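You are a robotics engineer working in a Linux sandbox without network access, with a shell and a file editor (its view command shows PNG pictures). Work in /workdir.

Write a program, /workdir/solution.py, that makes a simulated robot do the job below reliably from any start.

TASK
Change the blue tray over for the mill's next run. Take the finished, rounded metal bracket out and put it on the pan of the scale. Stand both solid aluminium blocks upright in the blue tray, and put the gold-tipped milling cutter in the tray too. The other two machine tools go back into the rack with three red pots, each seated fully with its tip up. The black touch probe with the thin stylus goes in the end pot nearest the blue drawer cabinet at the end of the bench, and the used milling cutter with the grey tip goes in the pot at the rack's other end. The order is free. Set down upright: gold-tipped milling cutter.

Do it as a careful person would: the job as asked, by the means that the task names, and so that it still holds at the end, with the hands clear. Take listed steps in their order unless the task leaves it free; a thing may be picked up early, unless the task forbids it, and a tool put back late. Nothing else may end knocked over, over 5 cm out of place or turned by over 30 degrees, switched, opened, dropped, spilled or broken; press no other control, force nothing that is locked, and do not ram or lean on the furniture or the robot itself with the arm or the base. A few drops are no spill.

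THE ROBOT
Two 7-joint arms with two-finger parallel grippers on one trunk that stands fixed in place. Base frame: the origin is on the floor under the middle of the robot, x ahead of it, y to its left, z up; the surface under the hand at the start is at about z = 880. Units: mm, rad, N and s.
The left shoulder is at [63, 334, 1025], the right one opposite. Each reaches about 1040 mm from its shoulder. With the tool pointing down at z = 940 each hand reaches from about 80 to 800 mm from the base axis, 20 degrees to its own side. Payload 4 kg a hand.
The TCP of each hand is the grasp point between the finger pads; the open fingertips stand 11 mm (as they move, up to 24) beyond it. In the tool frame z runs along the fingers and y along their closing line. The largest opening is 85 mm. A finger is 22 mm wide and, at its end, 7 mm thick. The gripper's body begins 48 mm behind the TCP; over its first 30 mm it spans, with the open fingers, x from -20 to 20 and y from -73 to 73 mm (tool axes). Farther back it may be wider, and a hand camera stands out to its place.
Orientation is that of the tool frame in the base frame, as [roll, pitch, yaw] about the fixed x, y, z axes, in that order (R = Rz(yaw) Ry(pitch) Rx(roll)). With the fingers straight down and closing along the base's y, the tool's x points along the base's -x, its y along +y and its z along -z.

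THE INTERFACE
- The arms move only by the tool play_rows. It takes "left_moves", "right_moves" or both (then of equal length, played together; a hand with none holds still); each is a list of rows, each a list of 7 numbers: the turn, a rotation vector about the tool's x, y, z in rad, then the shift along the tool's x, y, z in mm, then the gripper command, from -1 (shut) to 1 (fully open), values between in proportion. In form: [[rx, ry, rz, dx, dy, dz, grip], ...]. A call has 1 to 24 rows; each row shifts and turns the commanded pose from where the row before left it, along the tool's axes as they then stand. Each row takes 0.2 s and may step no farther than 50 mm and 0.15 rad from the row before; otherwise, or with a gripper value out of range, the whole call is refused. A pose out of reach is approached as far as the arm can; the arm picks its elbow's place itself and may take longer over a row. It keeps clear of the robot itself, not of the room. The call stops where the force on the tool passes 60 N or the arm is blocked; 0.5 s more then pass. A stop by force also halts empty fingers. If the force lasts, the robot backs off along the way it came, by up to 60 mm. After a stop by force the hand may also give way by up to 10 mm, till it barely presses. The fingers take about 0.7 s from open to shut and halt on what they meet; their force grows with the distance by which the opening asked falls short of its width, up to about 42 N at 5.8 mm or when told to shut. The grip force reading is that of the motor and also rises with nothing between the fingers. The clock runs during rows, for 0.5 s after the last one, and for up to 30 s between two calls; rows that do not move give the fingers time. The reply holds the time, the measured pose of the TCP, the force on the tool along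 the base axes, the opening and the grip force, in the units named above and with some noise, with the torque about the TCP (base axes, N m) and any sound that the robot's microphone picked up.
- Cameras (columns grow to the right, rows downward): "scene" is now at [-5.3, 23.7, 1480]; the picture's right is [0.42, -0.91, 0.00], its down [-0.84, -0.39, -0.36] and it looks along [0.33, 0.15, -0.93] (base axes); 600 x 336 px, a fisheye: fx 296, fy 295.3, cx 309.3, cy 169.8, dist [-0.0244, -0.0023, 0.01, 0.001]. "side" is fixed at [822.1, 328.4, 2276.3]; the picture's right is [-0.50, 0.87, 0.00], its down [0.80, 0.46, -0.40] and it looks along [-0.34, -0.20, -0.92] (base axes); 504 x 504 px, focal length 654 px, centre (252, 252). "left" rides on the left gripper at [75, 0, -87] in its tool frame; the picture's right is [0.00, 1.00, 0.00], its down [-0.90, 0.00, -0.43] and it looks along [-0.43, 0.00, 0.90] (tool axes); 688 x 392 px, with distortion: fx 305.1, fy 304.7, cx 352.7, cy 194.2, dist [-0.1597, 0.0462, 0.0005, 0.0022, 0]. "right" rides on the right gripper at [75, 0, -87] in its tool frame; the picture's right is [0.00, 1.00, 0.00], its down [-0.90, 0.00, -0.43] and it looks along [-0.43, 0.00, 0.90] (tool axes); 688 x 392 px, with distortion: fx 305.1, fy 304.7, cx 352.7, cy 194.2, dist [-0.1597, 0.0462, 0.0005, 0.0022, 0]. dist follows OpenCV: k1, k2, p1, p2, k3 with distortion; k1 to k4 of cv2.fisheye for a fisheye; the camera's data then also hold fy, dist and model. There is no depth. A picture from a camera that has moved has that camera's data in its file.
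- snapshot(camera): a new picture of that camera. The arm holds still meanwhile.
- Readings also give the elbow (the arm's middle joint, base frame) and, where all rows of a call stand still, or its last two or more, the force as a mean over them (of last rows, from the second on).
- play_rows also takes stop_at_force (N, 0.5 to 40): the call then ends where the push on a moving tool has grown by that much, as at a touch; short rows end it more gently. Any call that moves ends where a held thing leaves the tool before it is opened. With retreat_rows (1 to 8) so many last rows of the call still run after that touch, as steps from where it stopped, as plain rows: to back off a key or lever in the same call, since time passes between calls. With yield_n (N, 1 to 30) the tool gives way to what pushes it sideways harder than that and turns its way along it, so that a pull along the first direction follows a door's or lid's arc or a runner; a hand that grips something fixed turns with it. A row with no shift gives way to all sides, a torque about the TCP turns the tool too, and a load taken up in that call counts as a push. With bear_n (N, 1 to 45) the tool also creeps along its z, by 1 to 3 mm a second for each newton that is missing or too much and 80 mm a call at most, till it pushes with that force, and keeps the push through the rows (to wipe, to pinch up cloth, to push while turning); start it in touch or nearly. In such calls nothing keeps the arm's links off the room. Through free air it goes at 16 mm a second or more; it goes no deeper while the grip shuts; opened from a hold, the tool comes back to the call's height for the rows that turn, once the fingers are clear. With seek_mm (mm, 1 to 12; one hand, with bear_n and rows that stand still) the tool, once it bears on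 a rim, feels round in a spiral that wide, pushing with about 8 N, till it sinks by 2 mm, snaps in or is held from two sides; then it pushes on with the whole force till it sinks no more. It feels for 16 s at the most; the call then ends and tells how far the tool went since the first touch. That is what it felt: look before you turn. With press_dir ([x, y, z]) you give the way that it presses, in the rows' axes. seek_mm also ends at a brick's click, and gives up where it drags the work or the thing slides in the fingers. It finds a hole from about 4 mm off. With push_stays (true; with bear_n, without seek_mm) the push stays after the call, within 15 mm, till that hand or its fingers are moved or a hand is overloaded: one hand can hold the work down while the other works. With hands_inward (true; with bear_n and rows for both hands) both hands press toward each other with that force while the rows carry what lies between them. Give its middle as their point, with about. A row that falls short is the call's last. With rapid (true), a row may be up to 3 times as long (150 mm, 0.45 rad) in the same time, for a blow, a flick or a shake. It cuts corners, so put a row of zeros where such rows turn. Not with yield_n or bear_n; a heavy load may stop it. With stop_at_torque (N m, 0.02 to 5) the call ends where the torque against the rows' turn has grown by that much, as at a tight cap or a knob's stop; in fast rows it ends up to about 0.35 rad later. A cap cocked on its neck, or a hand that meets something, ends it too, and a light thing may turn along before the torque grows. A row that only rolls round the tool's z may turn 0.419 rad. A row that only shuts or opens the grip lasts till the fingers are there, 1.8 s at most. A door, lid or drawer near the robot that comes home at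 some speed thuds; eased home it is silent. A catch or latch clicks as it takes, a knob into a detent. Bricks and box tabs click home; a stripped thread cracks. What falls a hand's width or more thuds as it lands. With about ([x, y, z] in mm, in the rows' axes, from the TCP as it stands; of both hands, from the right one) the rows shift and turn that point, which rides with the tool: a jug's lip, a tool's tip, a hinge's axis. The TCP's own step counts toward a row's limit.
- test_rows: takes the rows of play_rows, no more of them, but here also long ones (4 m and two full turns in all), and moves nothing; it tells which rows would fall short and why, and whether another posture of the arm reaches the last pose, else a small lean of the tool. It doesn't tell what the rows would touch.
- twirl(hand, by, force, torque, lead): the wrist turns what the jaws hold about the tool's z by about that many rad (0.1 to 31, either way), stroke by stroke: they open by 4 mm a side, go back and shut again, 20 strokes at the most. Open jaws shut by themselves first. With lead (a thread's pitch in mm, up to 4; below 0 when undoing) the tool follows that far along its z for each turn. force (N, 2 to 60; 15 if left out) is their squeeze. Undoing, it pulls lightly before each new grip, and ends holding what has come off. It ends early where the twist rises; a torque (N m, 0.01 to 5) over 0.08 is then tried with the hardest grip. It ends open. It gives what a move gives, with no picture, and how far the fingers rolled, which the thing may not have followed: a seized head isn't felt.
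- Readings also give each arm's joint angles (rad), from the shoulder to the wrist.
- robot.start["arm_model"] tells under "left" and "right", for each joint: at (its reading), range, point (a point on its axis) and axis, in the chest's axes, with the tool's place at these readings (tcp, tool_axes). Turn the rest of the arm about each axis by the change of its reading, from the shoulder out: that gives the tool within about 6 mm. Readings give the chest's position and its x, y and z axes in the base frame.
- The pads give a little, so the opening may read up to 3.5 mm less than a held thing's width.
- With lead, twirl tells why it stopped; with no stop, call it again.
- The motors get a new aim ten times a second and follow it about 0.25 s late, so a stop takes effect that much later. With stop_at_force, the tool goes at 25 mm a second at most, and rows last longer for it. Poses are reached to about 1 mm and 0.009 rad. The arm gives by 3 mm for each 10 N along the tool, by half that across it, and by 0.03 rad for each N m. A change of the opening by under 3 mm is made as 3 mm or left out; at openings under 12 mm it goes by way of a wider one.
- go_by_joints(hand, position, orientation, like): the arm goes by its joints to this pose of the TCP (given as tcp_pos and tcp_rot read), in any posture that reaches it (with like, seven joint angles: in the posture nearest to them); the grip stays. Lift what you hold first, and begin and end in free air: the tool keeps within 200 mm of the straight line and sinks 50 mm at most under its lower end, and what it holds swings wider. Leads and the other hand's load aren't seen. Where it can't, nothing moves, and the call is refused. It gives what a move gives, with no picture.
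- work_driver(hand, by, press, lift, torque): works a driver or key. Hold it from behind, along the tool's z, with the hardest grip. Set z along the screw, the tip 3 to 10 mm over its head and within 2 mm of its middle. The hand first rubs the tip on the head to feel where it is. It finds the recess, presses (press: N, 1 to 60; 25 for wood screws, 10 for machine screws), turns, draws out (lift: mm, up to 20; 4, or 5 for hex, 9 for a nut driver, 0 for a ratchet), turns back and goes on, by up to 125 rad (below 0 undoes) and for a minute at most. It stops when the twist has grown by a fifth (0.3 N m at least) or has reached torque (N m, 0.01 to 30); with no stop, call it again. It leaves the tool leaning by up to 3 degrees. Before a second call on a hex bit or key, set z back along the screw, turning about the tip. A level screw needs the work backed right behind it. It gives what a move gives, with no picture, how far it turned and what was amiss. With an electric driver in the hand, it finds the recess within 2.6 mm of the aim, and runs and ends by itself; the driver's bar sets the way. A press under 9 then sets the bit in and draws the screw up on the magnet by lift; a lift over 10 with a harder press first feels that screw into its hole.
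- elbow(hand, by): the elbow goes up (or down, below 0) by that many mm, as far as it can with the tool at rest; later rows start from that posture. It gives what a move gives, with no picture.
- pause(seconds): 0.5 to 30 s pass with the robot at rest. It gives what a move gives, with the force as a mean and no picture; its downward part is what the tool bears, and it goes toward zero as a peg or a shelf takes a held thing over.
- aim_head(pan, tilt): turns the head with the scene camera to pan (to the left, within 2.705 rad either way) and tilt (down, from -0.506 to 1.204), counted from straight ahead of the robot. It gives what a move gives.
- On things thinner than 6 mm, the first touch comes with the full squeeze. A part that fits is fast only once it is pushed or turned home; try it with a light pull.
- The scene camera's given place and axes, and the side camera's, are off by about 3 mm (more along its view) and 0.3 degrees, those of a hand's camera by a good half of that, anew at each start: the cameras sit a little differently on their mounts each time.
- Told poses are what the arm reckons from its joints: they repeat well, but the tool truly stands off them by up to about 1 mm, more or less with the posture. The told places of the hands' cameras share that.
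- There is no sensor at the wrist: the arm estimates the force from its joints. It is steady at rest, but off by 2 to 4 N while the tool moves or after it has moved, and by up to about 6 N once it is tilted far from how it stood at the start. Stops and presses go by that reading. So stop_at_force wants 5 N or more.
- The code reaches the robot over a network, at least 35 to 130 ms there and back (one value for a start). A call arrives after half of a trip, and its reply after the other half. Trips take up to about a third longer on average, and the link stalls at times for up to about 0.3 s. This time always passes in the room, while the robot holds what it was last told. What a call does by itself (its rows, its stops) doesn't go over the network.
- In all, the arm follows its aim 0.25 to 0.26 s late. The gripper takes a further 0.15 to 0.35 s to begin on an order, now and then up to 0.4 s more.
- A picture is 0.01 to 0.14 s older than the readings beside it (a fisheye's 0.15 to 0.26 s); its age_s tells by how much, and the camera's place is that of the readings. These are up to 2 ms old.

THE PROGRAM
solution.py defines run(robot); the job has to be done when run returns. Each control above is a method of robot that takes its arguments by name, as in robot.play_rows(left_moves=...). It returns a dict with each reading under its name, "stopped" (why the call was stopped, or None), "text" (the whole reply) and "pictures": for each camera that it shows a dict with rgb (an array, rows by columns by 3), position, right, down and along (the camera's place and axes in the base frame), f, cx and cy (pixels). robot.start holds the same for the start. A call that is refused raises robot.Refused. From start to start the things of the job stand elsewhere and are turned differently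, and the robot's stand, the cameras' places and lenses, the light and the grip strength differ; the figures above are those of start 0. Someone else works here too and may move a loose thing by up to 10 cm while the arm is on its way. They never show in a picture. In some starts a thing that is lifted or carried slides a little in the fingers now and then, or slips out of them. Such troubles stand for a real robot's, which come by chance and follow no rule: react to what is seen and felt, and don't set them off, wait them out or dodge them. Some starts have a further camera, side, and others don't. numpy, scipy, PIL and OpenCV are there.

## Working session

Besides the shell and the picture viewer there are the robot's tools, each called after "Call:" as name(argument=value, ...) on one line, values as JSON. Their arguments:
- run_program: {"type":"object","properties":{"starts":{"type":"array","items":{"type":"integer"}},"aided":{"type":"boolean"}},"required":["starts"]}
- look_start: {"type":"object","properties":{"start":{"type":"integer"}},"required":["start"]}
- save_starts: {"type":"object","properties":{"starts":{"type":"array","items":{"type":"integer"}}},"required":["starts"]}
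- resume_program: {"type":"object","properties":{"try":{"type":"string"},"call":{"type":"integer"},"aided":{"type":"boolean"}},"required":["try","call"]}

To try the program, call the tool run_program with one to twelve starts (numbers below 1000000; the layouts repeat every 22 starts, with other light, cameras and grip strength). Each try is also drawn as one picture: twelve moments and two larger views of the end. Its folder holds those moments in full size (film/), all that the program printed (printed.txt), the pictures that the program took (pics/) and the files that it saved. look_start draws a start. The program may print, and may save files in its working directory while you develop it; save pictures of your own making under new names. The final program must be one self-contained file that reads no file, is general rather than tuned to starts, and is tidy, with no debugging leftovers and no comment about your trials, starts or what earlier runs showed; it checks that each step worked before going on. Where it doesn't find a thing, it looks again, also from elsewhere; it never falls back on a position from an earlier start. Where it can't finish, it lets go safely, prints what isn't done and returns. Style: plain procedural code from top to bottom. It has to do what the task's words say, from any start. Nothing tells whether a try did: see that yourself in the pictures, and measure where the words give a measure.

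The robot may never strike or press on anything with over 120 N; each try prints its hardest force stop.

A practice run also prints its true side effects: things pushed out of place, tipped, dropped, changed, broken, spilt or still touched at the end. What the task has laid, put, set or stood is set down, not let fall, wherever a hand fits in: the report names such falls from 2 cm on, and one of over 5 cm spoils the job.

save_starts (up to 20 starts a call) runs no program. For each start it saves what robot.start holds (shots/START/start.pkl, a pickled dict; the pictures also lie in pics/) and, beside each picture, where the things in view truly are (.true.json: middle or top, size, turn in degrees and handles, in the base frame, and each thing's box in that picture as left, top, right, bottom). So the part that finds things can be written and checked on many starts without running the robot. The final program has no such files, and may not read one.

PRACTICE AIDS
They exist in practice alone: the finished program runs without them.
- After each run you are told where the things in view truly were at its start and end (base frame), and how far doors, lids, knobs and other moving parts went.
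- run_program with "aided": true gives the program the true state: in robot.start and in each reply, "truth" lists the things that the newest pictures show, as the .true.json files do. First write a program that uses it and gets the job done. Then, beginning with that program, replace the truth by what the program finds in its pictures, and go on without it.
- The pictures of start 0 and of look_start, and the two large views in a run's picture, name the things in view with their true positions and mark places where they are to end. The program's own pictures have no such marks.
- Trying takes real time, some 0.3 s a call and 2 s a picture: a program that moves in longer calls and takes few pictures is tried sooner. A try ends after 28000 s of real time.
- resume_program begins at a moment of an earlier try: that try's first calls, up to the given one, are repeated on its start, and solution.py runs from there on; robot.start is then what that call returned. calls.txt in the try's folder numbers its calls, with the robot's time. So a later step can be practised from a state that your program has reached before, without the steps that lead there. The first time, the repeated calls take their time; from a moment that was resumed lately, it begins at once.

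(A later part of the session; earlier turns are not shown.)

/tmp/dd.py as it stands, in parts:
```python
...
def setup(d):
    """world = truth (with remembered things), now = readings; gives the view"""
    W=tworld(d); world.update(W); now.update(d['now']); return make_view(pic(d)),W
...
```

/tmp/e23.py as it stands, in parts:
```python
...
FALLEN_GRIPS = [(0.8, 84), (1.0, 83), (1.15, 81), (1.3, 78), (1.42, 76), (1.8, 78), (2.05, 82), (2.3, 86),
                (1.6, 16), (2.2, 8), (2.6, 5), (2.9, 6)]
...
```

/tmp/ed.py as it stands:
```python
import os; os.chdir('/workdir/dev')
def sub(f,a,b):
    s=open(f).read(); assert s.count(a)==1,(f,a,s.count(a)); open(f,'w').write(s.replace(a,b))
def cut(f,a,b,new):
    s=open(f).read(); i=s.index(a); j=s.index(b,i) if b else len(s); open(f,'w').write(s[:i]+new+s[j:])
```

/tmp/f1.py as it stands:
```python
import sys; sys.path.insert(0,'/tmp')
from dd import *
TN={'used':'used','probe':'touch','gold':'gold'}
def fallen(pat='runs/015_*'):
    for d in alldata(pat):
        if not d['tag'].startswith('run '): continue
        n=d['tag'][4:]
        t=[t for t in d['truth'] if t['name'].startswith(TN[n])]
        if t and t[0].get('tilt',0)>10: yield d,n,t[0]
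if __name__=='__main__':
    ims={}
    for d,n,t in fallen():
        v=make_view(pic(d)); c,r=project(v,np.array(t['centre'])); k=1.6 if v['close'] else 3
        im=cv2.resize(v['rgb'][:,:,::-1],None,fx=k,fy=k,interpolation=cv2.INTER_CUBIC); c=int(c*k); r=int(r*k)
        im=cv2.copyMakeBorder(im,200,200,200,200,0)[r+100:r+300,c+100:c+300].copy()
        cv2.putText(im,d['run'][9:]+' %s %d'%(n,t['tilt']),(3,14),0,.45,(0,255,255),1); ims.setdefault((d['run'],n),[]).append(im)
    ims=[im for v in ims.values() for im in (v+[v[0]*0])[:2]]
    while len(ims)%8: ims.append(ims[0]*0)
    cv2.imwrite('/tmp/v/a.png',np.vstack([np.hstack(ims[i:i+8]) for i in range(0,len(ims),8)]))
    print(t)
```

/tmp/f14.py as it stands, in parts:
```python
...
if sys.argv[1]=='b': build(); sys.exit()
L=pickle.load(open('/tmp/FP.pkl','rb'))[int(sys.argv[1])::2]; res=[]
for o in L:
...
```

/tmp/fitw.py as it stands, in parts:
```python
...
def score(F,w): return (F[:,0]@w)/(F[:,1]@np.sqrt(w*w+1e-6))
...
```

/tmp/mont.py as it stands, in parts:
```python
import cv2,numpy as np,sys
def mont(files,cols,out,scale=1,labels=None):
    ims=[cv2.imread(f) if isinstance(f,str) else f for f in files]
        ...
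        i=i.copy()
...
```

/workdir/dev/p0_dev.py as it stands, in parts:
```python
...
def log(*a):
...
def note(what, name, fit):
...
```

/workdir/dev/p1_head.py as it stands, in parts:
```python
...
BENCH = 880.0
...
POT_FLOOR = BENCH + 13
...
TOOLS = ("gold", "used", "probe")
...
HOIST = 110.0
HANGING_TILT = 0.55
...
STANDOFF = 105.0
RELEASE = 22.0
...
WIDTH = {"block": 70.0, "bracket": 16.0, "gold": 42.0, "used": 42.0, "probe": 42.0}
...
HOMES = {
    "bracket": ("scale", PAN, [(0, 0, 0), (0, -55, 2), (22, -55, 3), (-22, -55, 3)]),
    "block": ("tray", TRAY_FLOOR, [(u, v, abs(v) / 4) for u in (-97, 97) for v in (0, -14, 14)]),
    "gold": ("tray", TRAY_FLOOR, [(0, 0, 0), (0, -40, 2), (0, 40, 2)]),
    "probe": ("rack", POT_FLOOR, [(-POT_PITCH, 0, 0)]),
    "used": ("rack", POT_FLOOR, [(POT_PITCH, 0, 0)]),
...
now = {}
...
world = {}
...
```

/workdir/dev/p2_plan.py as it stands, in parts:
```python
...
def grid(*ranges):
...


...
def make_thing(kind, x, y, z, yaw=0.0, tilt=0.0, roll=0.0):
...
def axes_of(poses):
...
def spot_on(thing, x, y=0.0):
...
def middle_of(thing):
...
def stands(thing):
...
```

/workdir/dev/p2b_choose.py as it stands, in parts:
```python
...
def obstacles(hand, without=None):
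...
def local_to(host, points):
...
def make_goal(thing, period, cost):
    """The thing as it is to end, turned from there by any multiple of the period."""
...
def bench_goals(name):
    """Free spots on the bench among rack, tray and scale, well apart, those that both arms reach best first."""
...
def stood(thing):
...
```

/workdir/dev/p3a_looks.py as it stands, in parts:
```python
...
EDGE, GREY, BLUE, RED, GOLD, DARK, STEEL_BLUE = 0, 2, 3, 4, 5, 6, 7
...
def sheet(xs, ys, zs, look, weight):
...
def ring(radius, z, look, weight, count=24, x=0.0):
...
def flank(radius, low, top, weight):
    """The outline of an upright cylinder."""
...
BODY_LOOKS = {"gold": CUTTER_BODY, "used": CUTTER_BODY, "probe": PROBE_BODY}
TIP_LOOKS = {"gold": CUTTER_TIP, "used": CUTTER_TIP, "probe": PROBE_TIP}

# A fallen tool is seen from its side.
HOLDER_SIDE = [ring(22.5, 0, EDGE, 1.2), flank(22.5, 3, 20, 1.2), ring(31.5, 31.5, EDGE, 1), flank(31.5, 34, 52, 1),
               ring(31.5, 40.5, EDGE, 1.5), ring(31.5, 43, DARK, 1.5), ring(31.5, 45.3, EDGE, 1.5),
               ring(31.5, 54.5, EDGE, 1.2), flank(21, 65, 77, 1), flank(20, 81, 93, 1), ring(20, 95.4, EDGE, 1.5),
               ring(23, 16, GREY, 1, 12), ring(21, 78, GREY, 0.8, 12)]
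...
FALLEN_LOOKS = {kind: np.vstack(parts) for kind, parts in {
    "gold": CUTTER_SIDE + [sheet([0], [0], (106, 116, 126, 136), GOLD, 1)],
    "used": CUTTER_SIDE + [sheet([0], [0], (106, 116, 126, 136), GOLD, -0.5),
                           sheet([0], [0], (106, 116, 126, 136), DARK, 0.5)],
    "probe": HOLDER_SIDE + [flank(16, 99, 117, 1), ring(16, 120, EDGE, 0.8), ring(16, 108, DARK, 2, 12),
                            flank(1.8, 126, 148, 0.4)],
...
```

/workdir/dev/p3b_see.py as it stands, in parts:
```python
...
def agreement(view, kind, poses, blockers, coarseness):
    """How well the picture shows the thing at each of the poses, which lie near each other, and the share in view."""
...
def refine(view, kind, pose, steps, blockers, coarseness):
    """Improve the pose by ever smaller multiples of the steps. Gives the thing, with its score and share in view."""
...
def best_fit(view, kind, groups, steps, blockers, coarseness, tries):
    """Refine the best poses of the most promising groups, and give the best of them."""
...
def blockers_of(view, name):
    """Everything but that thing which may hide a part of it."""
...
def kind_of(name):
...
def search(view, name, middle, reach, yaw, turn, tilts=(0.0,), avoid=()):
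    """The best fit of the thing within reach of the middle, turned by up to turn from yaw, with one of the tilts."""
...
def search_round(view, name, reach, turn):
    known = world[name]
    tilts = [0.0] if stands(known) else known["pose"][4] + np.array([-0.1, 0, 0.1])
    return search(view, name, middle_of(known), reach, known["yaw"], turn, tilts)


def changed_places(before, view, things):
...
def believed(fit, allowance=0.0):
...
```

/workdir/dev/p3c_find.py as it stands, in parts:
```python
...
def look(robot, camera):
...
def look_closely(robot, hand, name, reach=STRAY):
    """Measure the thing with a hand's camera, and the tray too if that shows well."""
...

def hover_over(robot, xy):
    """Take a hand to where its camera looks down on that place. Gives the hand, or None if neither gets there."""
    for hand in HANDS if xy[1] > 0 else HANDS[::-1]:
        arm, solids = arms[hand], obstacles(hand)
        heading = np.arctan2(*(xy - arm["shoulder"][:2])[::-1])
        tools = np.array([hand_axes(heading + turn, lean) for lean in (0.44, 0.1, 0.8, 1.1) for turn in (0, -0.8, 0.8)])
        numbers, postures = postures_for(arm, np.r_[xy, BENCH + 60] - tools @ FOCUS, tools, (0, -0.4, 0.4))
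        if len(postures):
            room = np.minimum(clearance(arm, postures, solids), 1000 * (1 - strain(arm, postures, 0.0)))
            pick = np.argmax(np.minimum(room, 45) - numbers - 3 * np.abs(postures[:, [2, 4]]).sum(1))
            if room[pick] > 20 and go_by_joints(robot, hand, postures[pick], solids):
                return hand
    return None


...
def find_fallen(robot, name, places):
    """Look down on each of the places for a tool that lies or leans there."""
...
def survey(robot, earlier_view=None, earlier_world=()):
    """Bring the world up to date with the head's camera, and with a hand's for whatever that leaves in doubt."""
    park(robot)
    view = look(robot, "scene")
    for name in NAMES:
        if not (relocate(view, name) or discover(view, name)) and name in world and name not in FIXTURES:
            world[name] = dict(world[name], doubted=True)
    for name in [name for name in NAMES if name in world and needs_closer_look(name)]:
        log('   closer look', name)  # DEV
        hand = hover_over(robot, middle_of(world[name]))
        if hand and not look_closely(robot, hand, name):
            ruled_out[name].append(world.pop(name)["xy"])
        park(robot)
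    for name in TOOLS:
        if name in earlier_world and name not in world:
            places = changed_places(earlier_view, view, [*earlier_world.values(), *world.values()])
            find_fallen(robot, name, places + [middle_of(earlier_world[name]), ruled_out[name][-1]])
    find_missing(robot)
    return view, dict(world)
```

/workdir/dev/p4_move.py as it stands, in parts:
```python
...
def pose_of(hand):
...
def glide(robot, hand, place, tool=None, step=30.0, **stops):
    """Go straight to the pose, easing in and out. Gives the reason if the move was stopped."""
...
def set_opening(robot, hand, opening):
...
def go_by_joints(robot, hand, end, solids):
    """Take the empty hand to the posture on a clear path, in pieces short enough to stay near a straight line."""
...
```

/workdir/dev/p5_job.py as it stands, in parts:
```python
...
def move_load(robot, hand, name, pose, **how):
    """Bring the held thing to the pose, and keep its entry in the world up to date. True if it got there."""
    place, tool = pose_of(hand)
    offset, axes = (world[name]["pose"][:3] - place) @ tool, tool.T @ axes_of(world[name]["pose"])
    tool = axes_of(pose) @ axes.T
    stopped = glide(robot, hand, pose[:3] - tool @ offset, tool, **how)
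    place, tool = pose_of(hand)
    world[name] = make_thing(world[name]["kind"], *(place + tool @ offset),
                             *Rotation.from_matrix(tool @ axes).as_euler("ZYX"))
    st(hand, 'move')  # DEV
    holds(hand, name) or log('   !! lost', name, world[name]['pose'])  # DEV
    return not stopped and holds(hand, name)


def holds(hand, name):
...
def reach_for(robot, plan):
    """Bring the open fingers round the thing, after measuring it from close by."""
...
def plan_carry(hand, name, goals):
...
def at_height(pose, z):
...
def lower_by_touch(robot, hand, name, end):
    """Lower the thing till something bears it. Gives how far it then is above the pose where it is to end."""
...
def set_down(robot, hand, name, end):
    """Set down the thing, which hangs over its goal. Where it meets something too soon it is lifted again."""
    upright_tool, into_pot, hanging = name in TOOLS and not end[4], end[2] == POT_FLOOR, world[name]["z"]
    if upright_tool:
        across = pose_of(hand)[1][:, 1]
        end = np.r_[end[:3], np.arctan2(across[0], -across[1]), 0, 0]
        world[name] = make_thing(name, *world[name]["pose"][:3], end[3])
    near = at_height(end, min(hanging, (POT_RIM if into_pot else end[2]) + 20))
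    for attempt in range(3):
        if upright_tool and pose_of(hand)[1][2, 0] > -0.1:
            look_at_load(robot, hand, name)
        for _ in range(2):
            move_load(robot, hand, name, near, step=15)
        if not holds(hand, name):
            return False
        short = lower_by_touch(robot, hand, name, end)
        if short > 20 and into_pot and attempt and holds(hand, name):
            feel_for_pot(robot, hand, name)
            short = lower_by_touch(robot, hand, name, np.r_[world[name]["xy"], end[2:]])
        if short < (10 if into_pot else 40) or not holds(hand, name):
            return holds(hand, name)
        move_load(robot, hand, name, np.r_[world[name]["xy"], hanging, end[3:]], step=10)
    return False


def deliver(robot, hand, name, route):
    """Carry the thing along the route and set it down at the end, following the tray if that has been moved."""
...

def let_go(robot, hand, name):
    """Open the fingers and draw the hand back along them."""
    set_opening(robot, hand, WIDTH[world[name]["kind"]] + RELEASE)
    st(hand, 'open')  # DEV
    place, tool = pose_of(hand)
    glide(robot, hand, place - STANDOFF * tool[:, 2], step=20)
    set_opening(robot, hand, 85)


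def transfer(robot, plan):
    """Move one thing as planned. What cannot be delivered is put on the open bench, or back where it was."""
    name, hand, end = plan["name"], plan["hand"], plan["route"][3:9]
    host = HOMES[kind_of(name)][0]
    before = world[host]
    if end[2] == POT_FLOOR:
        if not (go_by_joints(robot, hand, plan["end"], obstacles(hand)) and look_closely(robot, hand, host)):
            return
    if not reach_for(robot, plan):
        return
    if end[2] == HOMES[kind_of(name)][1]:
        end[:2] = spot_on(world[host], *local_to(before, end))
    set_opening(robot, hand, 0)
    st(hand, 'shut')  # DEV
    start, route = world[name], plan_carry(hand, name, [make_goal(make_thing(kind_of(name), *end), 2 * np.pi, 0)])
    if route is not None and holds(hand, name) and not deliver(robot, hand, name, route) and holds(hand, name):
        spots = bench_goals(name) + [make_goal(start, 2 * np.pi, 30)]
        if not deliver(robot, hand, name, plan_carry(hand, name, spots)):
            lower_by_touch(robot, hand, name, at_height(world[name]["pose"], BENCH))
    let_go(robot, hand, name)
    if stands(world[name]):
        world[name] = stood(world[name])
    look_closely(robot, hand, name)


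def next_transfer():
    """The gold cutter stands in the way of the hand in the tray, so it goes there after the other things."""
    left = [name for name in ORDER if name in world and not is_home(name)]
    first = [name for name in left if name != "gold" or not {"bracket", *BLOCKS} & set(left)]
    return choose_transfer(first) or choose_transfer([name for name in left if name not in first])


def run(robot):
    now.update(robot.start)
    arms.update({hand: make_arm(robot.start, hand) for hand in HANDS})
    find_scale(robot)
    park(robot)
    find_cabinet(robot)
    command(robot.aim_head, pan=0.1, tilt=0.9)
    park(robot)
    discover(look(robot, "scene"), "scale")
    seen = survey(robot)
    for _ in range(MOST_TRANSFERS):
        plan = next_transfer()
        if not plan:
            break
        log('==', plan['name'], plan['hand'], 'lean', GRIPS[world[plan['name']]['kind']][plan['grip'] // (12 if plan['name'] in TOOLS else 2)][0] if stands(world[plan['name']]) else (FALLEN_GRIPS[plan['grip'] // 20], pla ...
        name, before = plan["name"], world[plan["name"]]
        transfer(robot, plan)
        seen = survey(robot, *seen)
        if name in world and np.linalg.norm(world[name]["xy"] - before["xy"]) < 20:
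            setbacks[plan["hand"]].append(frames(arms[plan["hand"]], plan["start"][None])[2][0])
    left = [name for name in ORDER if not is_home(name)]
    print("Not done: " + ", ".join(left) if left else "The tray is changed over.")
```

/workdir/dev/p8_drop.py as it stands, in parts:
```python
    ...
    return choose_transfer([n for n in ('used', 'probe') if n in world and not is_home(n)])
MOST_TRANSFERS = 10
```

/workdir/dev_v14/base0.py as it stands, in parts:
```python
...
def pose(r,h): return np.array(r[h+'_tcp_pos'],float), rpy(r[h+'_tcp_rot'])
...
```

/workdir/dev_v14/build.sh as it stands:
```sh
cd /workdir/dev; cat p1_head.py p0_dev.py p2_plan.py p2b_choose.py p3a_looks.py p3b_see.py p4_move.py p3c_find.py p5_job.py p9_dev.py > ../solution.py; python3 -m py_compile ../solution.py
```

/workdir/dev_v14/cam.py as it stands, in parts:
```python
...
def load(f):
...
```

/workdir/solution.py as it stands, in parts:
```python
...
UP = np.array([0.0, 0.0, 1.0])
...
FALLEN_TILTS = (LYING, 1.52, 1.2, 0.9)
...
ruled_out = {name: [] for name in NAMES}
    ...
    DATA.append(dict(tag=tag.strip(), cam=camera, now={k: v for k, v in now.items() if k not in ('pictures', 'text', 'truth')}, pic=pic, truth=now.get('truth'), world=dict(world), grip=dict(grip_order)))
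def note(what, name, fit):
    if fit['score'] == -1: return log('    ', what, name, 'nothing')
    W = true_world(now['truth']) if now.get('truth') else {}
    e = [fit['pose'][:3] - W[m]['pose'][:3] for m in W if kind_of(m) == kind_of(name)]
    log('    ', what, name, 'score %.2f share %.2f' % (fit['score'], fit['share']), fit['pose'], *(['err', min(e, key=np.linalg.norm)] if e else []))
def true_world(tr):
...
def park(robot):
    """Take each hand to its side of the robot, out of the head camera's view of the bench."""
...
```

View /tmp/v/a.png

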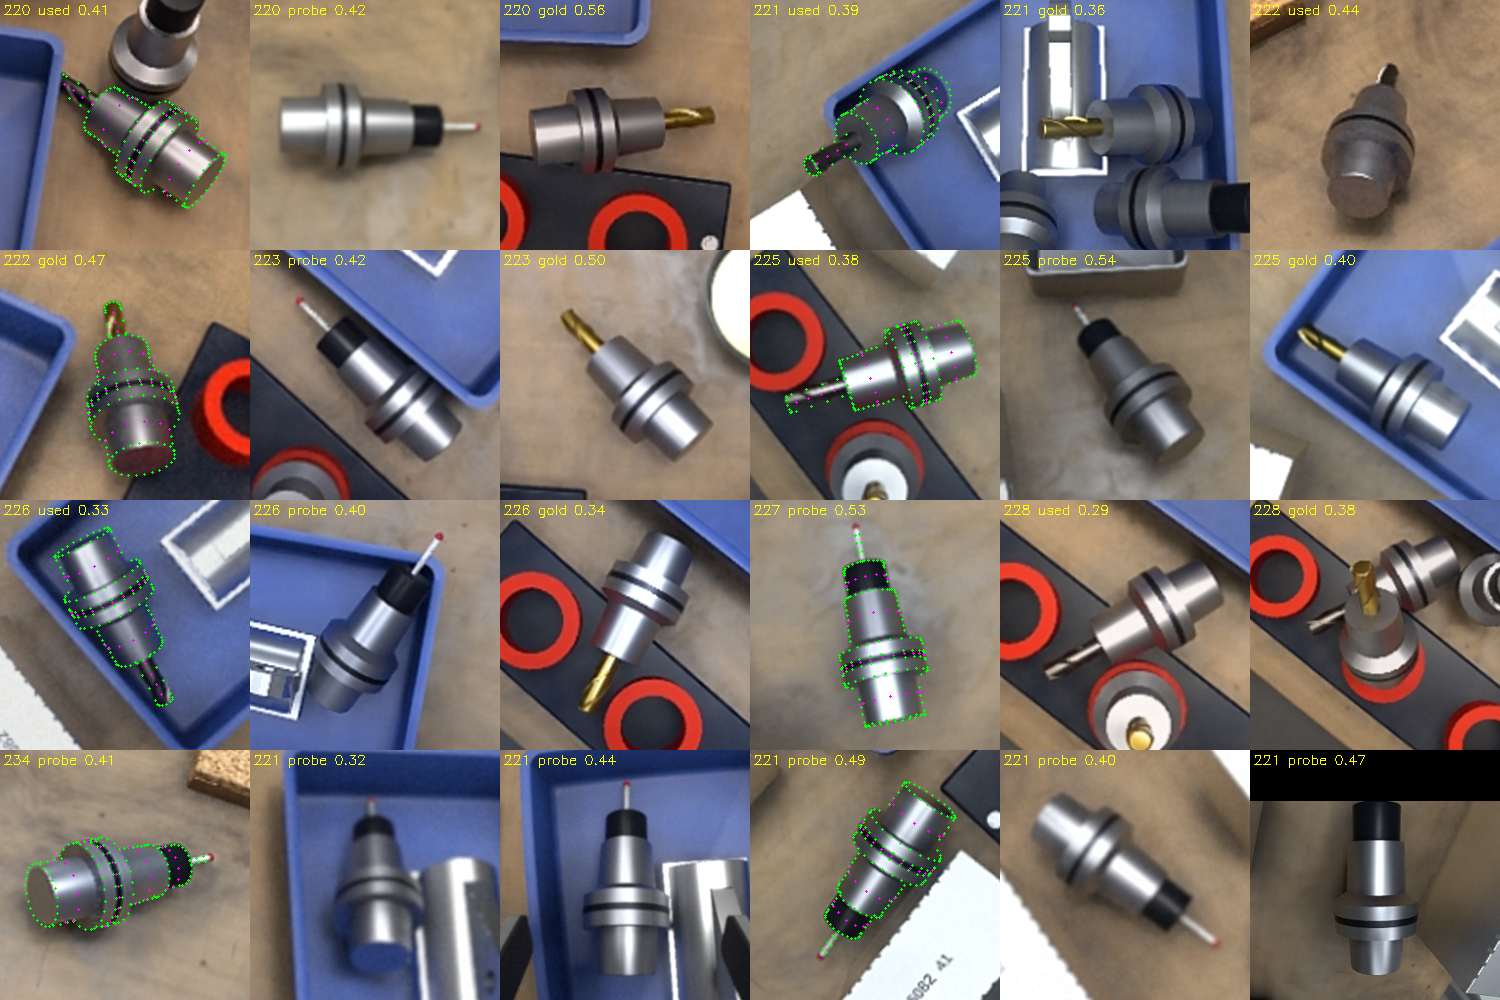

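```bash
cd /tmp; cat > f16.py <<'E'
import sys; sys.path.insert(0,'/tmp')
from f1 import *
import dd,time
L=pickle.load(open('/tmp/FP.pkl','rb'))
L=[o for i,o in enumerate(L) if o['n']!='probe' or i%2][int(sys.argv[1])::2]
def all_fits(view, kind, groups, steps, blockers, coarseness, tries):
    scores = [agreement(view, kind, poses, blockers, coarseness)[0] for poses in groups]
    order = np.argsort([-score.max() for score in scores])[:tries]
    fits = [refine(view, kind, groups[i][scores[i].argmax()], steps, blockers, coarseness) for i in order]
    FITS.extend(fits); return max(fits, key=lambda fit: fit["score"])
dd.best_fit=all_fits
out=[]
for o in L:
    n=o['n']; view,W=setup(o['d']); world.pop(n,None); T=make_thing(n,*o['pose']); FITS=[]
    search(view,n,middle_of(T)+[25,-20],50,0,np.pi,(1.83,1.3,.8))
    V=dict(view,looks=FALLEN_LOOKS); B=blockers_of(view,n)
    st=np.diag([5,5,5,.08,.1,0])[:5]
    for z in (86,100,115):
        p=o['pose'].copy(); p[:3]+=axes_of(p)[:,2]*z; p[3]+=np.pi; p[4]=np.pi-p[4]; FITS.append(refine(V,n,p,st,B,3))
    t=refine(V,n,T['pose'],st*.4,B,2)
    out.append(dict(o,pose=t['pose'],wrong=[f['pose'] for f in FITS]))
pickle.dump(out,open('/tmp/FN%s.pkl'%sys.argv[1],'wb'))
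E
export OMP_NUM_THREADS=1; time (timeout 570 python3 f16.py 0 > o0.txt 2>&1 &  timeout 570 python3 f16.py 1 > o1.txt 2>&1; wait); cat o0.txt o1.txt; ls -la FN*
```

```text
-rw-r--r-- 1 agent agent 10859375 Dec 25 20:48 FN0.pkl
-rw-r--r-- 1 agent agent 10728607 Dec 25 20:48 FN1.pkl
real	5m21.016s
user	10m29.075s
sys	0m0.522s
```

```bash
cd /tmp; cat > f17.py <<'E'
import sys; sys.path.insert(0,'/tmp')
from f1 import *
L=pickle.load(open('/tmp/FN0.pkl','rb'))+pickle.load(open('/tmp/FN1.pkl','rb'))
AX='sheet([0],[0],(106,116,126,136),%s,1)'
P=['ring(22.5,0,EDGE,1)','flank(22.5,3,20,1)','flank(23,20,30,1)','ring(31.5,31.5,EDGE,1)','flank(31.5,34,52,1)','ring(31.5,40.5,EDGE,1)','ring(31.5,43,DARK,1)','ring(31.5,45.3,EDGE,1)','ring(31.5,54.5,EDGE,1)','ring(31.5,36,DARK,1)','ring(31.5,50,DARK,1)','flank(21,65,77,1)','flank(20,81,93,1)','ring(20,95.4,EDGE,1)','ring(23,16,GREY,1,12)','ring(23,16,DARK,1,12)','ring(21,78,GREY,1,12)','ring(21,86,DARK,1,12)','ring(23,16,BLUE,1,12)','ring(21,86,BLUE,1,12)']
C=['flank(6.5,101,138,1)','ring(6.5,142,EDGE,1,12)',AX%'GOLD',AX%'DARK',AX%'BLUE',AX%'RED',AX%'GREY']
Q=['flank(16,99,117,1)','ring(16,120,EDGE,1)','ring(16,108,DARK,1,12)','flank(1.8,126,148,1)','sheet([0],[0],(153,),RED,1)','sheet([0],[0],(135,145),GREY,1)']
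mid=lambda p:p[:3]+axes_of(p)@[0,0,80]
out=[]
for o in L:
    n=o['n']; view,W=setup(o['d']); world.pop(n,None); B=blockers_of(view,n); T=o['pose']
    wrong=[p for p in o['wrong'] if np.linalg.norm(mid(p)-mid(T))>20 or axes_of(p)[:,2]@axes_of(T)[:,2]<.9]
    parts=P+(Q if n=='probe' else C)
    F=np.array([[max(agreement(dict(view,looks={n:eval(s)}),n,p[None],B,0)[0][0],-.99) for s in parts] for p in [T]+wrong]); F[F==-.99]=0
    out.append((n,F))
pickle.dump((P,C,Q,out),open('/tmp/FF.pkl','wb'))
for i,s in enumerate(P+C):
    print('%-42s'%s,' '.join('%s %5.2f %5.2f |'%(n[:1],np.mean([F[0,i] for m,F in out if m==n]),np.mean([F[1:,i].mean() for m,F in out if m==n and len(F)>1])) for n in TOOLS if n!='probe' or i<len(P)))
for i,s in enumerate(Q,len(P)): print('%-42s'%s,'%5.2f %5.2f'%(np.mean([F[0,i] for m,F in out if m=='probe']),np.mean([F[1:,i].mean() for m,F in out if m=='probe' and len(F)>1])))
E
python3 f17.py
```

```text
ring(22.5,0,EDGE,1)                        g  0.24  0.06 | u  0.24  0.08 | p  0.20  0.10 |
flank(22.5,3,20,1)                         g  0.28  0.25 | u  0.28  0.19 | p  0.23  0.22 |
flank(23,20,30,1)                          g  0.19  0.10 | u  0.14  0.08 | p  0.12  0.08 |
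ring(31.5,31.5,EDGE,1)                     g  0.35  0.12 | u  0.33  0.14 | p  0.37  0.10 |
flank(31.5,34,52,1)                        g  0.41  0.29 | u  0.44  0.33 | p  0.48  0.28 |
ring(31.5,40.5,EDGE,1)                     g  0.45  0.23 | u  0.47  0.24 | p  0.53  0.20 |
ring(31.5,43,DARK,1)                       g  0.39 -0.05 | u  0.29 -0.20 | p  0.24 -0.19 |
ring(31.5,45.3,EDGE,1)                     g  0.48  0.20 | u  0.51  0.23 | p  0.55  0.20 |
ring(31.5,54.5,EDGE,1)                     g  0.41  0.15 | u  0.36  0.18 | p  0.38  0.15 |
ring(31.5,36,DARK,1)                       g -0.60 -0.39 | u -0.68 -0.46 | p -0.48 -0.38 |
ring(31.5,50,DARK,1)                       g -0.48 -0.33 | u -0.65 -0.43 | p -0.55 -0.35 |
flank(21,65,77,1)                          g  0.51  0.28 | u  0.35  0.28 | p  0.36  0.28 |
flank(20,81,93,1)                          g  0.54  0.29 | u  0.43  0.30 | p  0.50  0.31 |
ring(20,95.4,EDGE,1)                       g  0.36  0.07 | u  0.31  0.10 | p  0.43  0.11 |
ring(23,16,GREY,1,12)                      g  0.40  0.47 | u  0.21  0.31 | p  0.34  0.33 |
ring(23,16,DARK,1,12)                      g -0.49 -0.40 | u -0.60 -0.31 | p -0.55 -0.35 |
ring(21,78,GREY,1,12)                      g  0.36  0.42 | u  0.27  0.36 | p  0.36  0.33 |
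ring(21,86,DARK,1,12)                      g -0.59 -0.44 | u -0.53 -0.48 | p -0.47 -0.37 |
ring(23,16,BLUE,1,12)                      g  0.05 -0.08 | u  0.04 -0.02 | p -0.08 -0.07 |
ring(21,86,BLUE,1,12)                      g -0.04 -0.15 | u -0.05 -0.07 | p  0.00 -0.10 |
flank(6.5,101,138,1)                       g  0.41  0.13 | u  0.40  0.15 |
ring(6.5,142,EDGE,1,12)                    g  0.25  0.02 | u  0.15  0.04 |
sheet([0],[0],(106,116,126,136),GOLD,1)    g  0.79  0.13 | u  0.00 -0.34 |
sheet([0],[0],(106,116,126,136),DARK,1)    g -0.27 -0.24 | u  0.26  0.13 |
sheet([0],[0],(106,116,126,136),BLUE,1)    g  0.00  0.03 | u -0.05  0.12 |
sheet([0],[0],(106,116,126,136),RED,1)     g  0.00  0.01 | u -0.09 -0.14 |
sheet([0],[0],(106,116,126,136),GREY,1)    g -0.11 -0.13 | u  0.78  0.11 |
flank(16,99,117,1)                          0.59  0.16
ring(16,120,EDGE,1)                         0.47  0.06
ring(16,108,DARK,1,12)                      0.79  0.17
flank(1.8,126,148,1)                        0.29  0.09
sheet([0],[0],(153,),RED,1)                 0.19 -0.01
sheet([0],[0],(135,145),GREY,1)             0.81  0.02<string>:867: RuntimeWarning: invalid value encountered in scalar divide
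```

```bash
cd /tmp; cat > f18.py <<'E'
import pickle,numpy as np
from scipy.optimize import minimize
np.set_printoptions(precision=2,suppress=True,linewidth=200)
P,C,Q,out=pickle.load(open('/tmp/FF.pkl','rb')); nP=len(P)
N=nP+2*len(C)+len(Q)
def ex(n,F):
    F=np.nan_to_num(F); X=np.zeros((len(F),N)); X[:,:nP]=F[:,:nP]; o={'gold':nP,'used':nP+len(C),'probe':nP+2*len(C)}[n]; X[:,o:o+F.shape[1]-nP]=F[:,nP:]; return X
D=[(n,ex(n,F)) for n,F in out if len(F)>1]
w0=np.array([1.2,1.2,0,1,1,1.5,1.5,1.5,1.2,0,0,1,1,1.5,1,0,.8,0,0,0]+[1.3,.3,1,0,0,0,0]+[1.3,.3,-.5,.5,0,0,0]+[1,.8,2,.4,0,0])
def sc(w,n,X): return X@w/np.abs(w[np.abs(X).sum(0)>0]).sum()
def rep(w):
    for k in('gold','used','probe'):
        S=np.array([(sc(w,n,X)[0],sc(w,n,X)[1:].max()) for n,X in D if n==k]); print(' ',k,len(S),'true',np.percentile(S[:,0],[0,15,50]),'wrong',np.percentile(S[:,1],[50,85,100]),'gap',np.percentile(S[:,0]-S[:,1],[0,15,50]))
rep(w0)
def loss(w):
    l=0
    for n,X in D:
        s=sc(w,n,X); l+=np.logaddexp(0,(s[1:].max()-s[0])*25+2)+.5*np.logaddexp(0,(.34-s[0])*25)+.5*np.logaddexp(0,(s[1:].max()-.3)*25)
    return l+.6*((w-w0)**2).sum()
w=minimize(loss,w0+.01,method='L-BFGS-B').x; rep(w)
for s,a,b in zip(P+C+C+Q,w0,w): print('%s %.1f>%.1f'%(s.replace('sheet([0],[0],(106,116,126,136),','ax(').replace(',1,12)',')').replace(',1)',')'),a,b),end='; ')
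E
python3 f18.py
```

```text
  gold 14 true [0.31 0.33 0.39] wrong [0.28 0.34 0.38] gap [0.06 0.07 0.12]
  used 19 true [0.25 0.27 0.32] wrong [0.3  0.34 0.36] gap [-0.05  0.01  0.06]
  probe 23 true [0.16 0.36 0.44] wrong [0.28 0.33 0.34] gap [-0.11  0.07  0.19]
  gold 14 true [0.34 0.36 0.45] wrong [0.24 0.26 0.38] gap [0.07 0.1  0.2 ]
  used 19 true [0.25 0.31 0.39] wrong [0.23 0.26 0.29] gap [0.03 0.06 0.17]
  probe 23 true [0.3  0.38 0.45] wrong [0.2  0.28 0.36] gap [0.05 0.15 0.22]
ring(22.5,0,EDGE) 1.2>1.0; flank(22.5,3,20) 1.2>0.2; flank(23,20,30) 0.0>0.0; ring(31.5,31.5,EDGE) 1.0>0.3; flank(31.5,34,52) 1.0>0.4; ring(31.5,40.5,EDGE) 1.5>1.3; ring(31.5,43,DARK) 1.5>1.0; ring(31.5,45.3,EDGE) 1.5>0.6; ring(31.5,54.5,EDGE) 1.2>1.0; ring(31.5,36,DARK) 0.0>-0.5; ring(31.5,50,DARK) 0.0>-0.3; flank(21,65,77) 1.0>0.0; flank(20,81,93) 1.0>0.4; ring(20,95.4,EDGE) 1.5>1.5; ring(23,16,GREY) 1.0>0.1; ring(23,16,DARK) 0.0>-0.0; ring(21,78,GREY) 0.8>-0.0; ring(21,86,DARK) 0.0>-0.0; ring(23,16,BLUE) 0.0>0.0; ring(21,86,BLUE) 0.0>-0.0; flank(6.5,101,138) 1.3>1.2; ring(6.5,142,EDGE) 0.3>0.4; ax(GOLD) 1.0>1.1; ax(DARK) 0.0>-0.2; ax(BLUE) 0.0>-0.1; ax(RED) 0.0>-0.1; ax(GREY) 0.0>-0.1; flank(6.5,101,138) 1.3>1.1; ring(6.5,142,EDGE) 0.3>0.0; ax(GOLD) -0.5>0.6; ax(DARK) 0.5>0.1; ax(BLUE) 0.0>0.0; ax(RED) 0.0>-0.0; ax(GREY) 0.0>0.4; flank(16,99,117) 1.0>1.8; ring(16,120,EDGE) 0.8>1.5; ring(16,108,DARK) 2.0>1.1; flank(1.8,126,148) 0.4>0.1; sheet([0],[0],(153,),RED) 0.0>1.0; sheet([0],[0],(135,145),GREY) 0.0>-0.0; 
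```

```bash
cd /tmp; cat > e26.py <<'E'
from ed import *
cut('p3a_looks.py','HOLDER_SIDE = ',None,'''HOLDER_SIDE = [ring(22.5, 0, EDGE, 1), flank(22.5, 3, 20, 0.4), ring(31.5, 31.5, EDGE, 0.4), flank(31.5, 34, 52, 0.5),
               ring(31.5, 36, DARK, -0.5, 12), ring(31.5, 40.5, EDGE, 1.2), ring(31.5, 43, DARK, 1),
               ring(31.5, 45.3, EDGE, 0.8), ring(31.5, 50, DARK, -0.3, 12), ring(31.5, 54.5, EDGE, 1),
               flank(20, 81, 93, 0.6), ring(20, 95.4, EDGE, 1.5)]
CUTTER_SIDE = HOLDER_SIDE + [flank(6.5, 101, 138, 1.2), ring(6.5, 142, EDGE, 0.3, 12)]
FALLEN_LOOKS = {kind: np.vstack(parts) for kind, parts in {
    "gold": CUTTER_SIDE + [sheet([0], [0], (106, 116, 126, 136), GOLD, 1.1)],
    "used": CUTTER_SIDE + [sheet([0], [0], (106, 116, 126, 136), GREY, 0.7), sheet([0], [0], (106, 126), DARK, 0.2)],
    "probe": HOLDER_SIDE + [flank(16, 99, 117, 1.8), ring(16, 120, EDGE, 1.5), ring(16, 108, DARK, 1.2, 12),
                            sheet([0], [0], [153], RED, 0.7)],
}.items()}
''')
E
python3 e26.py; python3 - <<'E'
s=open('/tmp/f14.py').read()
s=s.replace("L=pickle.load(open('/tmp/FP.pkl','rb'))[int(sys.argv[1])::2]; res=[]","L=[o for o in pickle.load(open('/tmp/FP.pkl','rb')) if o['d']['tag'][:4]!='look'][int(sys.argv[1])::2]; res=[]")
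open('/tmp/f14.py','w').write(s)
E
export OMP_NUM_THREADS=1; (timeout 570 python3 f14.py 0 > o0.txt 2>&1 &  timeout 570 python3 f14.py 1 > o1.txt 2>&1; wait); cat o0.txt o1.txt
```

```text
015 228 gold run go tilt 0.59 true 0.43 | found 0.34 err 22 0.29
017 225 probe find_f tilt 1.80 true 0.38 | found 0.38 err 7 0.05
15 [ 0.46  0.46  4.79  0.02 17.4 ]
015 226 gold run go tilt 1.50 true 0.37 | found 0.37 err 7 0.10
015 228 used run us tilt 1.50 true 0.32 | found 0.32 err 8 0.07
017 225 used find_f tilt 1.57 true 0.35 | found 0.35 err 5 0.02
15 [ 0.43  0.44  4.89  0.04 19.35]
```

```bash
cd /tmp; cat > e27.py <<'E'
from ed import *
sub('p3a_looks.py','''
# A fallen tool is seen''','''SWUNG_LOOKS = {kind: np.vstack([BODY_LOOKS[kind], TIP_LOOKS[kind]]) for kind in TOOLS}

# A fallen tool is seen''')
sub('p3c_find.py','def hover_over','''def look_at_swing(robot, hand, name):
    """Measure how far a tool that was lifted by its neck has swung upright about the fingers' closing line."""
    view, (place, tool), pose = look(robot, hand), pose_of(hand), world[name]["pose"]
    angles = np.arange(-0.5, 1.0, 0.04)
    swings = Rotation.from_rotvec(np.outer(pose[4] - HANGING_TILT + angles, tool[:, 1]))
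    poses = np.c_[place + swings.apply(pose[:3] - place), (swings * Rotation.from_euler("ZYX", pose[3:])).as_euler("ZYX")]
    shifts = np.c_[2 * tool.T, np.zeros((3, 3))]
    groups = [swung + grid(range(-4, 5), range(-1, 2), range(-4, 5)) @ shifts for swung in poses]
    fit = best_fit(dict(view, looks=SWUNG_LOOKS), name, groups, shifts, blockers_of(view, name), 2, 6)
    note('!! swing', name, fit); log('   !! true', [(t['centre'], t.get('tilt')) for t in now.get('truth') or [] if t['name'][:4] in (name, 'touc') and (t['name'][0] == 't') == (name == 'probe')])  # DEV
    world[name] = make_thing(name, *(fit["pose"] if fit["score"] > 0.25 else poses[np.abs(angles).argmin()]))


def hover_over''')
sub('p5_job.py','''            move_load(robot, hand, name, near, step=15)''','''            move_load(robot, hand, name, near, step=5, stop_at_force=15)''')
sub('p5_job.py','''    upright_tool, into_pot, hanging = name in TOOLS and not end[4], end[2] == POT_FLOOR, world[name]["z"]
    if upright_tool:''','''    into_pot, hanging = end[2] == POT_FLOOR, world[name]["z"]
    if name in TOOLS:''')
sub('p5_job.py','        if upright_tool and','        if name in TOOLS and')
cut('p5_job.py','def let_go','def next_transfer','''def put_aside(robot, hand, name, more_goals=()):
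    """Stand the held thing on the open bench; failing that, lower it where it is."""
    route = plan_carry(hand, name, [*bench_goals(name), *more_goals])
    if not deliver(robot, hand, name, route) and holds(hand, name):
        lower_by_touch(robot, hand, name, at_height(world[name]["pose"], BENCH))


def let_go(robot, hand, name):
    """Open the fingers, draw the hand back along them, and see where the thing is."""
    set_opening(robot, hand, WIDTH[world[name]["kind"]] + (RELEASE if stands(world[name]) else 11))
    st(hand, 'open')  # DEV
    place, tool = pose_of(hand)
    glide(robot, hand, place - STANDOFF * tool[:, 2], step=20)
    set_opening(robot, hand, 85)
    if stands(world[name]):
        world[name] = stood(world[name])
    look_closely(robot, hand, name)


def transfer(robot, plan):
    """Move one thing as planned. What cannot be delivered is put aside, or back where it was."""
    name, hand, end = plan["name"], plan["hand"], plan["route"][3:9]
    host, home_level, _ = HOMES[kind_of(name)]
    before = world[host]
    if end[2] == POT_FLOOR:
        if not (go_by_joints(robot, hand, plan["end"], obstacles(hand)) and look_closely(robot, hand, host)):
            return
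    if not reach_for(robot, plan):
        return
    if end[2] == home_level:
        end[:2] = spot_on(world[host], *local_to(before, end))
    set_opening(robot, hand, 0)
    st(hand, 'shut')  # DEV
    start, route = world[name], plan_carry(hand, name, [make_goal(make_thing(kind_of(name), *end), 2 * np.pi, 0)])
    if route is not None and holds(hand, name) and not deliver(robot, hand, name, route) and holds(hand, name):
        put_aside(robot, hand, name, [make_goal(start, 2 * np.pi, 30)])
    let_go(robot, hand, name)


def stand_up(robot, plan):
    """Lift a fallen tool by its neck, so that it swings nearly upright, and stand it on the bench."""
    name, hand = plan["name"], plan["hand"]
    if not reach_for(robot, plan):
        return
    set_opening(robot, hand, 0)
    st(hand, 'shut')  # DEV
    if holds(hand, name):
        move_load(robot, hand, name, at_height(world[name]["pose"], world[name]["z"] + HOIST), step=10)
    if holds(hand, name):
        look_at_swing(robot, hand, name)
        put_aside(robot, hand, name)
    let_go(robot, hand, name)


''')
sub('p5_job.py','''    world[name] = make_thing(world[name]["kind"], *(place + tool @ offset),
                             *Rotation.from_matrix(tool @ axes).as_euler("ZYX"))
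''','''    left_over = Rotation.from_matrix(tool @ axes).as_euler("ZYX")
    world[name] = make_thing(world[name]["kind"], *(place + tool @ offset), *left_over)
''') if 0 else None
sub('p5_job.py','''        transfer(robot, plan)
''','''        (transfer if stands(before) else stand_up)(robot, plan)
''')
sub('p5_job.py',"(FALLEN_GRIPS[plan['grip'] // 20], plan['grip'] % 20), plan['route']","[int(i) for i in np.unravel_index(plan['grip'], (4, 5, 2))], plan['route']")
E
python3 e27.py; grep -n 'def move_load' /workdir/dev/*.py; grep -n '^def \|^# ---' /workdir/dev/p3c_find.py | tail -8
```

```text
/workdir/dev/p5_job.py:10:def move_load(robot, hand, name, pose, **how):
83:def look_at_swing(robot, hand, name):
96:def hover_over(robot, xy):
111:def find_scale(robot):
123:def find_cabinet(robot):
141:def needs_closer_look(name):
149:def find_fallen(robot, name, places):
161:def find_missing(robot):
175:def survey(robot, earlier_view=None, earlier_world=()):
```

```bash
cd /tmp; cat > e28.py <<'E'
from ed import *
cut('p3c_find.py','def look_at_swing','    shifts = np.c_[2 * tool.T','''def look_at_swing(robot, hand, name, gripped_at):
    """Measure how far a tool that was lifted by its neck has swung upright about the fingers' closing line."""
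    view, (place, tool), pose = look(robot, hand), pose_of(hand), world[name]["pose"]
    angles = np.arange(-0.5, 1.0, 0.04)
    swings = Rotation.from_rotvec(np.outer(max(pose[4] - HANGING_TILT, 0) + angles, tool[:, 1]))
    turned = swings * Rotation.from_matrix(axes_of(pose))
    poses = np.c_[place + swings.apply(pose[:3] - gripped_at), turned.as_euler("ZYX")]
''')
sub('p5_job.py','''    if holds(hand, name):
        move_load(robot, hand, name, at_height(world[name]["pose"], world[name]["z"] + HOIST), step=10)
    if holds(hand, name):
        look_at_swing(robot, hand, name)
''','''    place = pose_of(hand)[0]
    if holds(hand, name):
        glide(robot, hand, place + HOIST * UP, step=10)
        st(hand, 'hoist')  # DEV
    if holds(hand, name):
        look_at_swing(robot, hand, name, place)
''')
cut('p3c_find.py','def find_fallen','def find_missing','''def find_dropped(robot, name, places):
    """Look down on each of the places for a tool that stands, lies or leans there."""
    for xy in places:
        hand = name not in world and hover_over(robot, xy)
        if hand:
            view = look(robot, hand)
            for tilts in ([0.0], FALLEN_TILTS):
                fit = search(view, name, xy, 70, 0.0, np.pi, tilts)
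                any(tilts) and note('!! fallen', name, fit)  # DEV
                if believed(fit) and fit["share"] > 0.5:
                    world[name] = fit
                    break
            park(robot)


''')
sub('p3c_find.py','find_fallen(robot, name, places + [middle_of(earlier_world[name]), ruled_out[name][-1]])','find_dropped(robot, name, places + [ruled_out[name][-1], middle_of(earlier_world[name])])')
sub('p3b_see.py','''    known = world[name]
    tilts = [0.0] if stands(known) else known["pose"][4] + np.array([-0.1, 0, 0.1])
    return search(view, name, middle_of(known), reach, known["yaw"], turn, tilts)
''','''    known = world[name]
    if stands(known):
        return search(view, name, known["xy"], reach, known["yaw"], turn)
    return search(view, name, middle_of(known), min(reach, 30), known["yaw"], turn, known["pose"][4] + [-0.1, 0, 0.1])
''')
sub('p3b_see.py','known["pose"][4] + [-0.1, 0, 0.1])','known["pose"][4] + np.r_[-0.1, 0, 0.1])') if 0 else None
sub('p8_drop.py',"def next_transfer","""def note(what, name, fit):
    if fit['score'] == -1: return log('    ', what, name, 'nothing')
    t = [t for t in now['truth'] if name in TOOLS and t['name'].startswith({'used': 'used', 'probe': 'touch', 'gold': 'gold'}[name])]
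    log('    ', what, name, 'score %.2f share %.2f' % (fit['score'], fit['share']), fit['pose'][[0, 1, 3, 4, 5]], *(['err', (fit['pose'][:3] + axes_of(fit['pose'])[:, 2] * t[0]['size'][2] / 2 - t[0]['centre']).round(), '%.2f' % (np.arccos(axes_of(fit['pose'])[2, 2]) - np.radians(t[0].get('tilt', 0)))] if t else []))
def next_transfer""")
s=open('p3c_find.py').read(); i=s.index("; log('   !! true'"); j=s.index('  # DEV',i); open('p3c_find.py','w').write(s[:i]+s[j:])
sub('p8_drop.py','MOST_TRANSFERS = 10','MOST_TRANSFERS = 8')
E
python3 e28.py; cd /workdir; sh dev/build.sh; cat dev/p8_drop.py >> solution.py; python3 -c "
import numpy as np; print(np.float64(1.)+[-.1,0,.1])"
```

```text
[0.9 1.  1.1]
```

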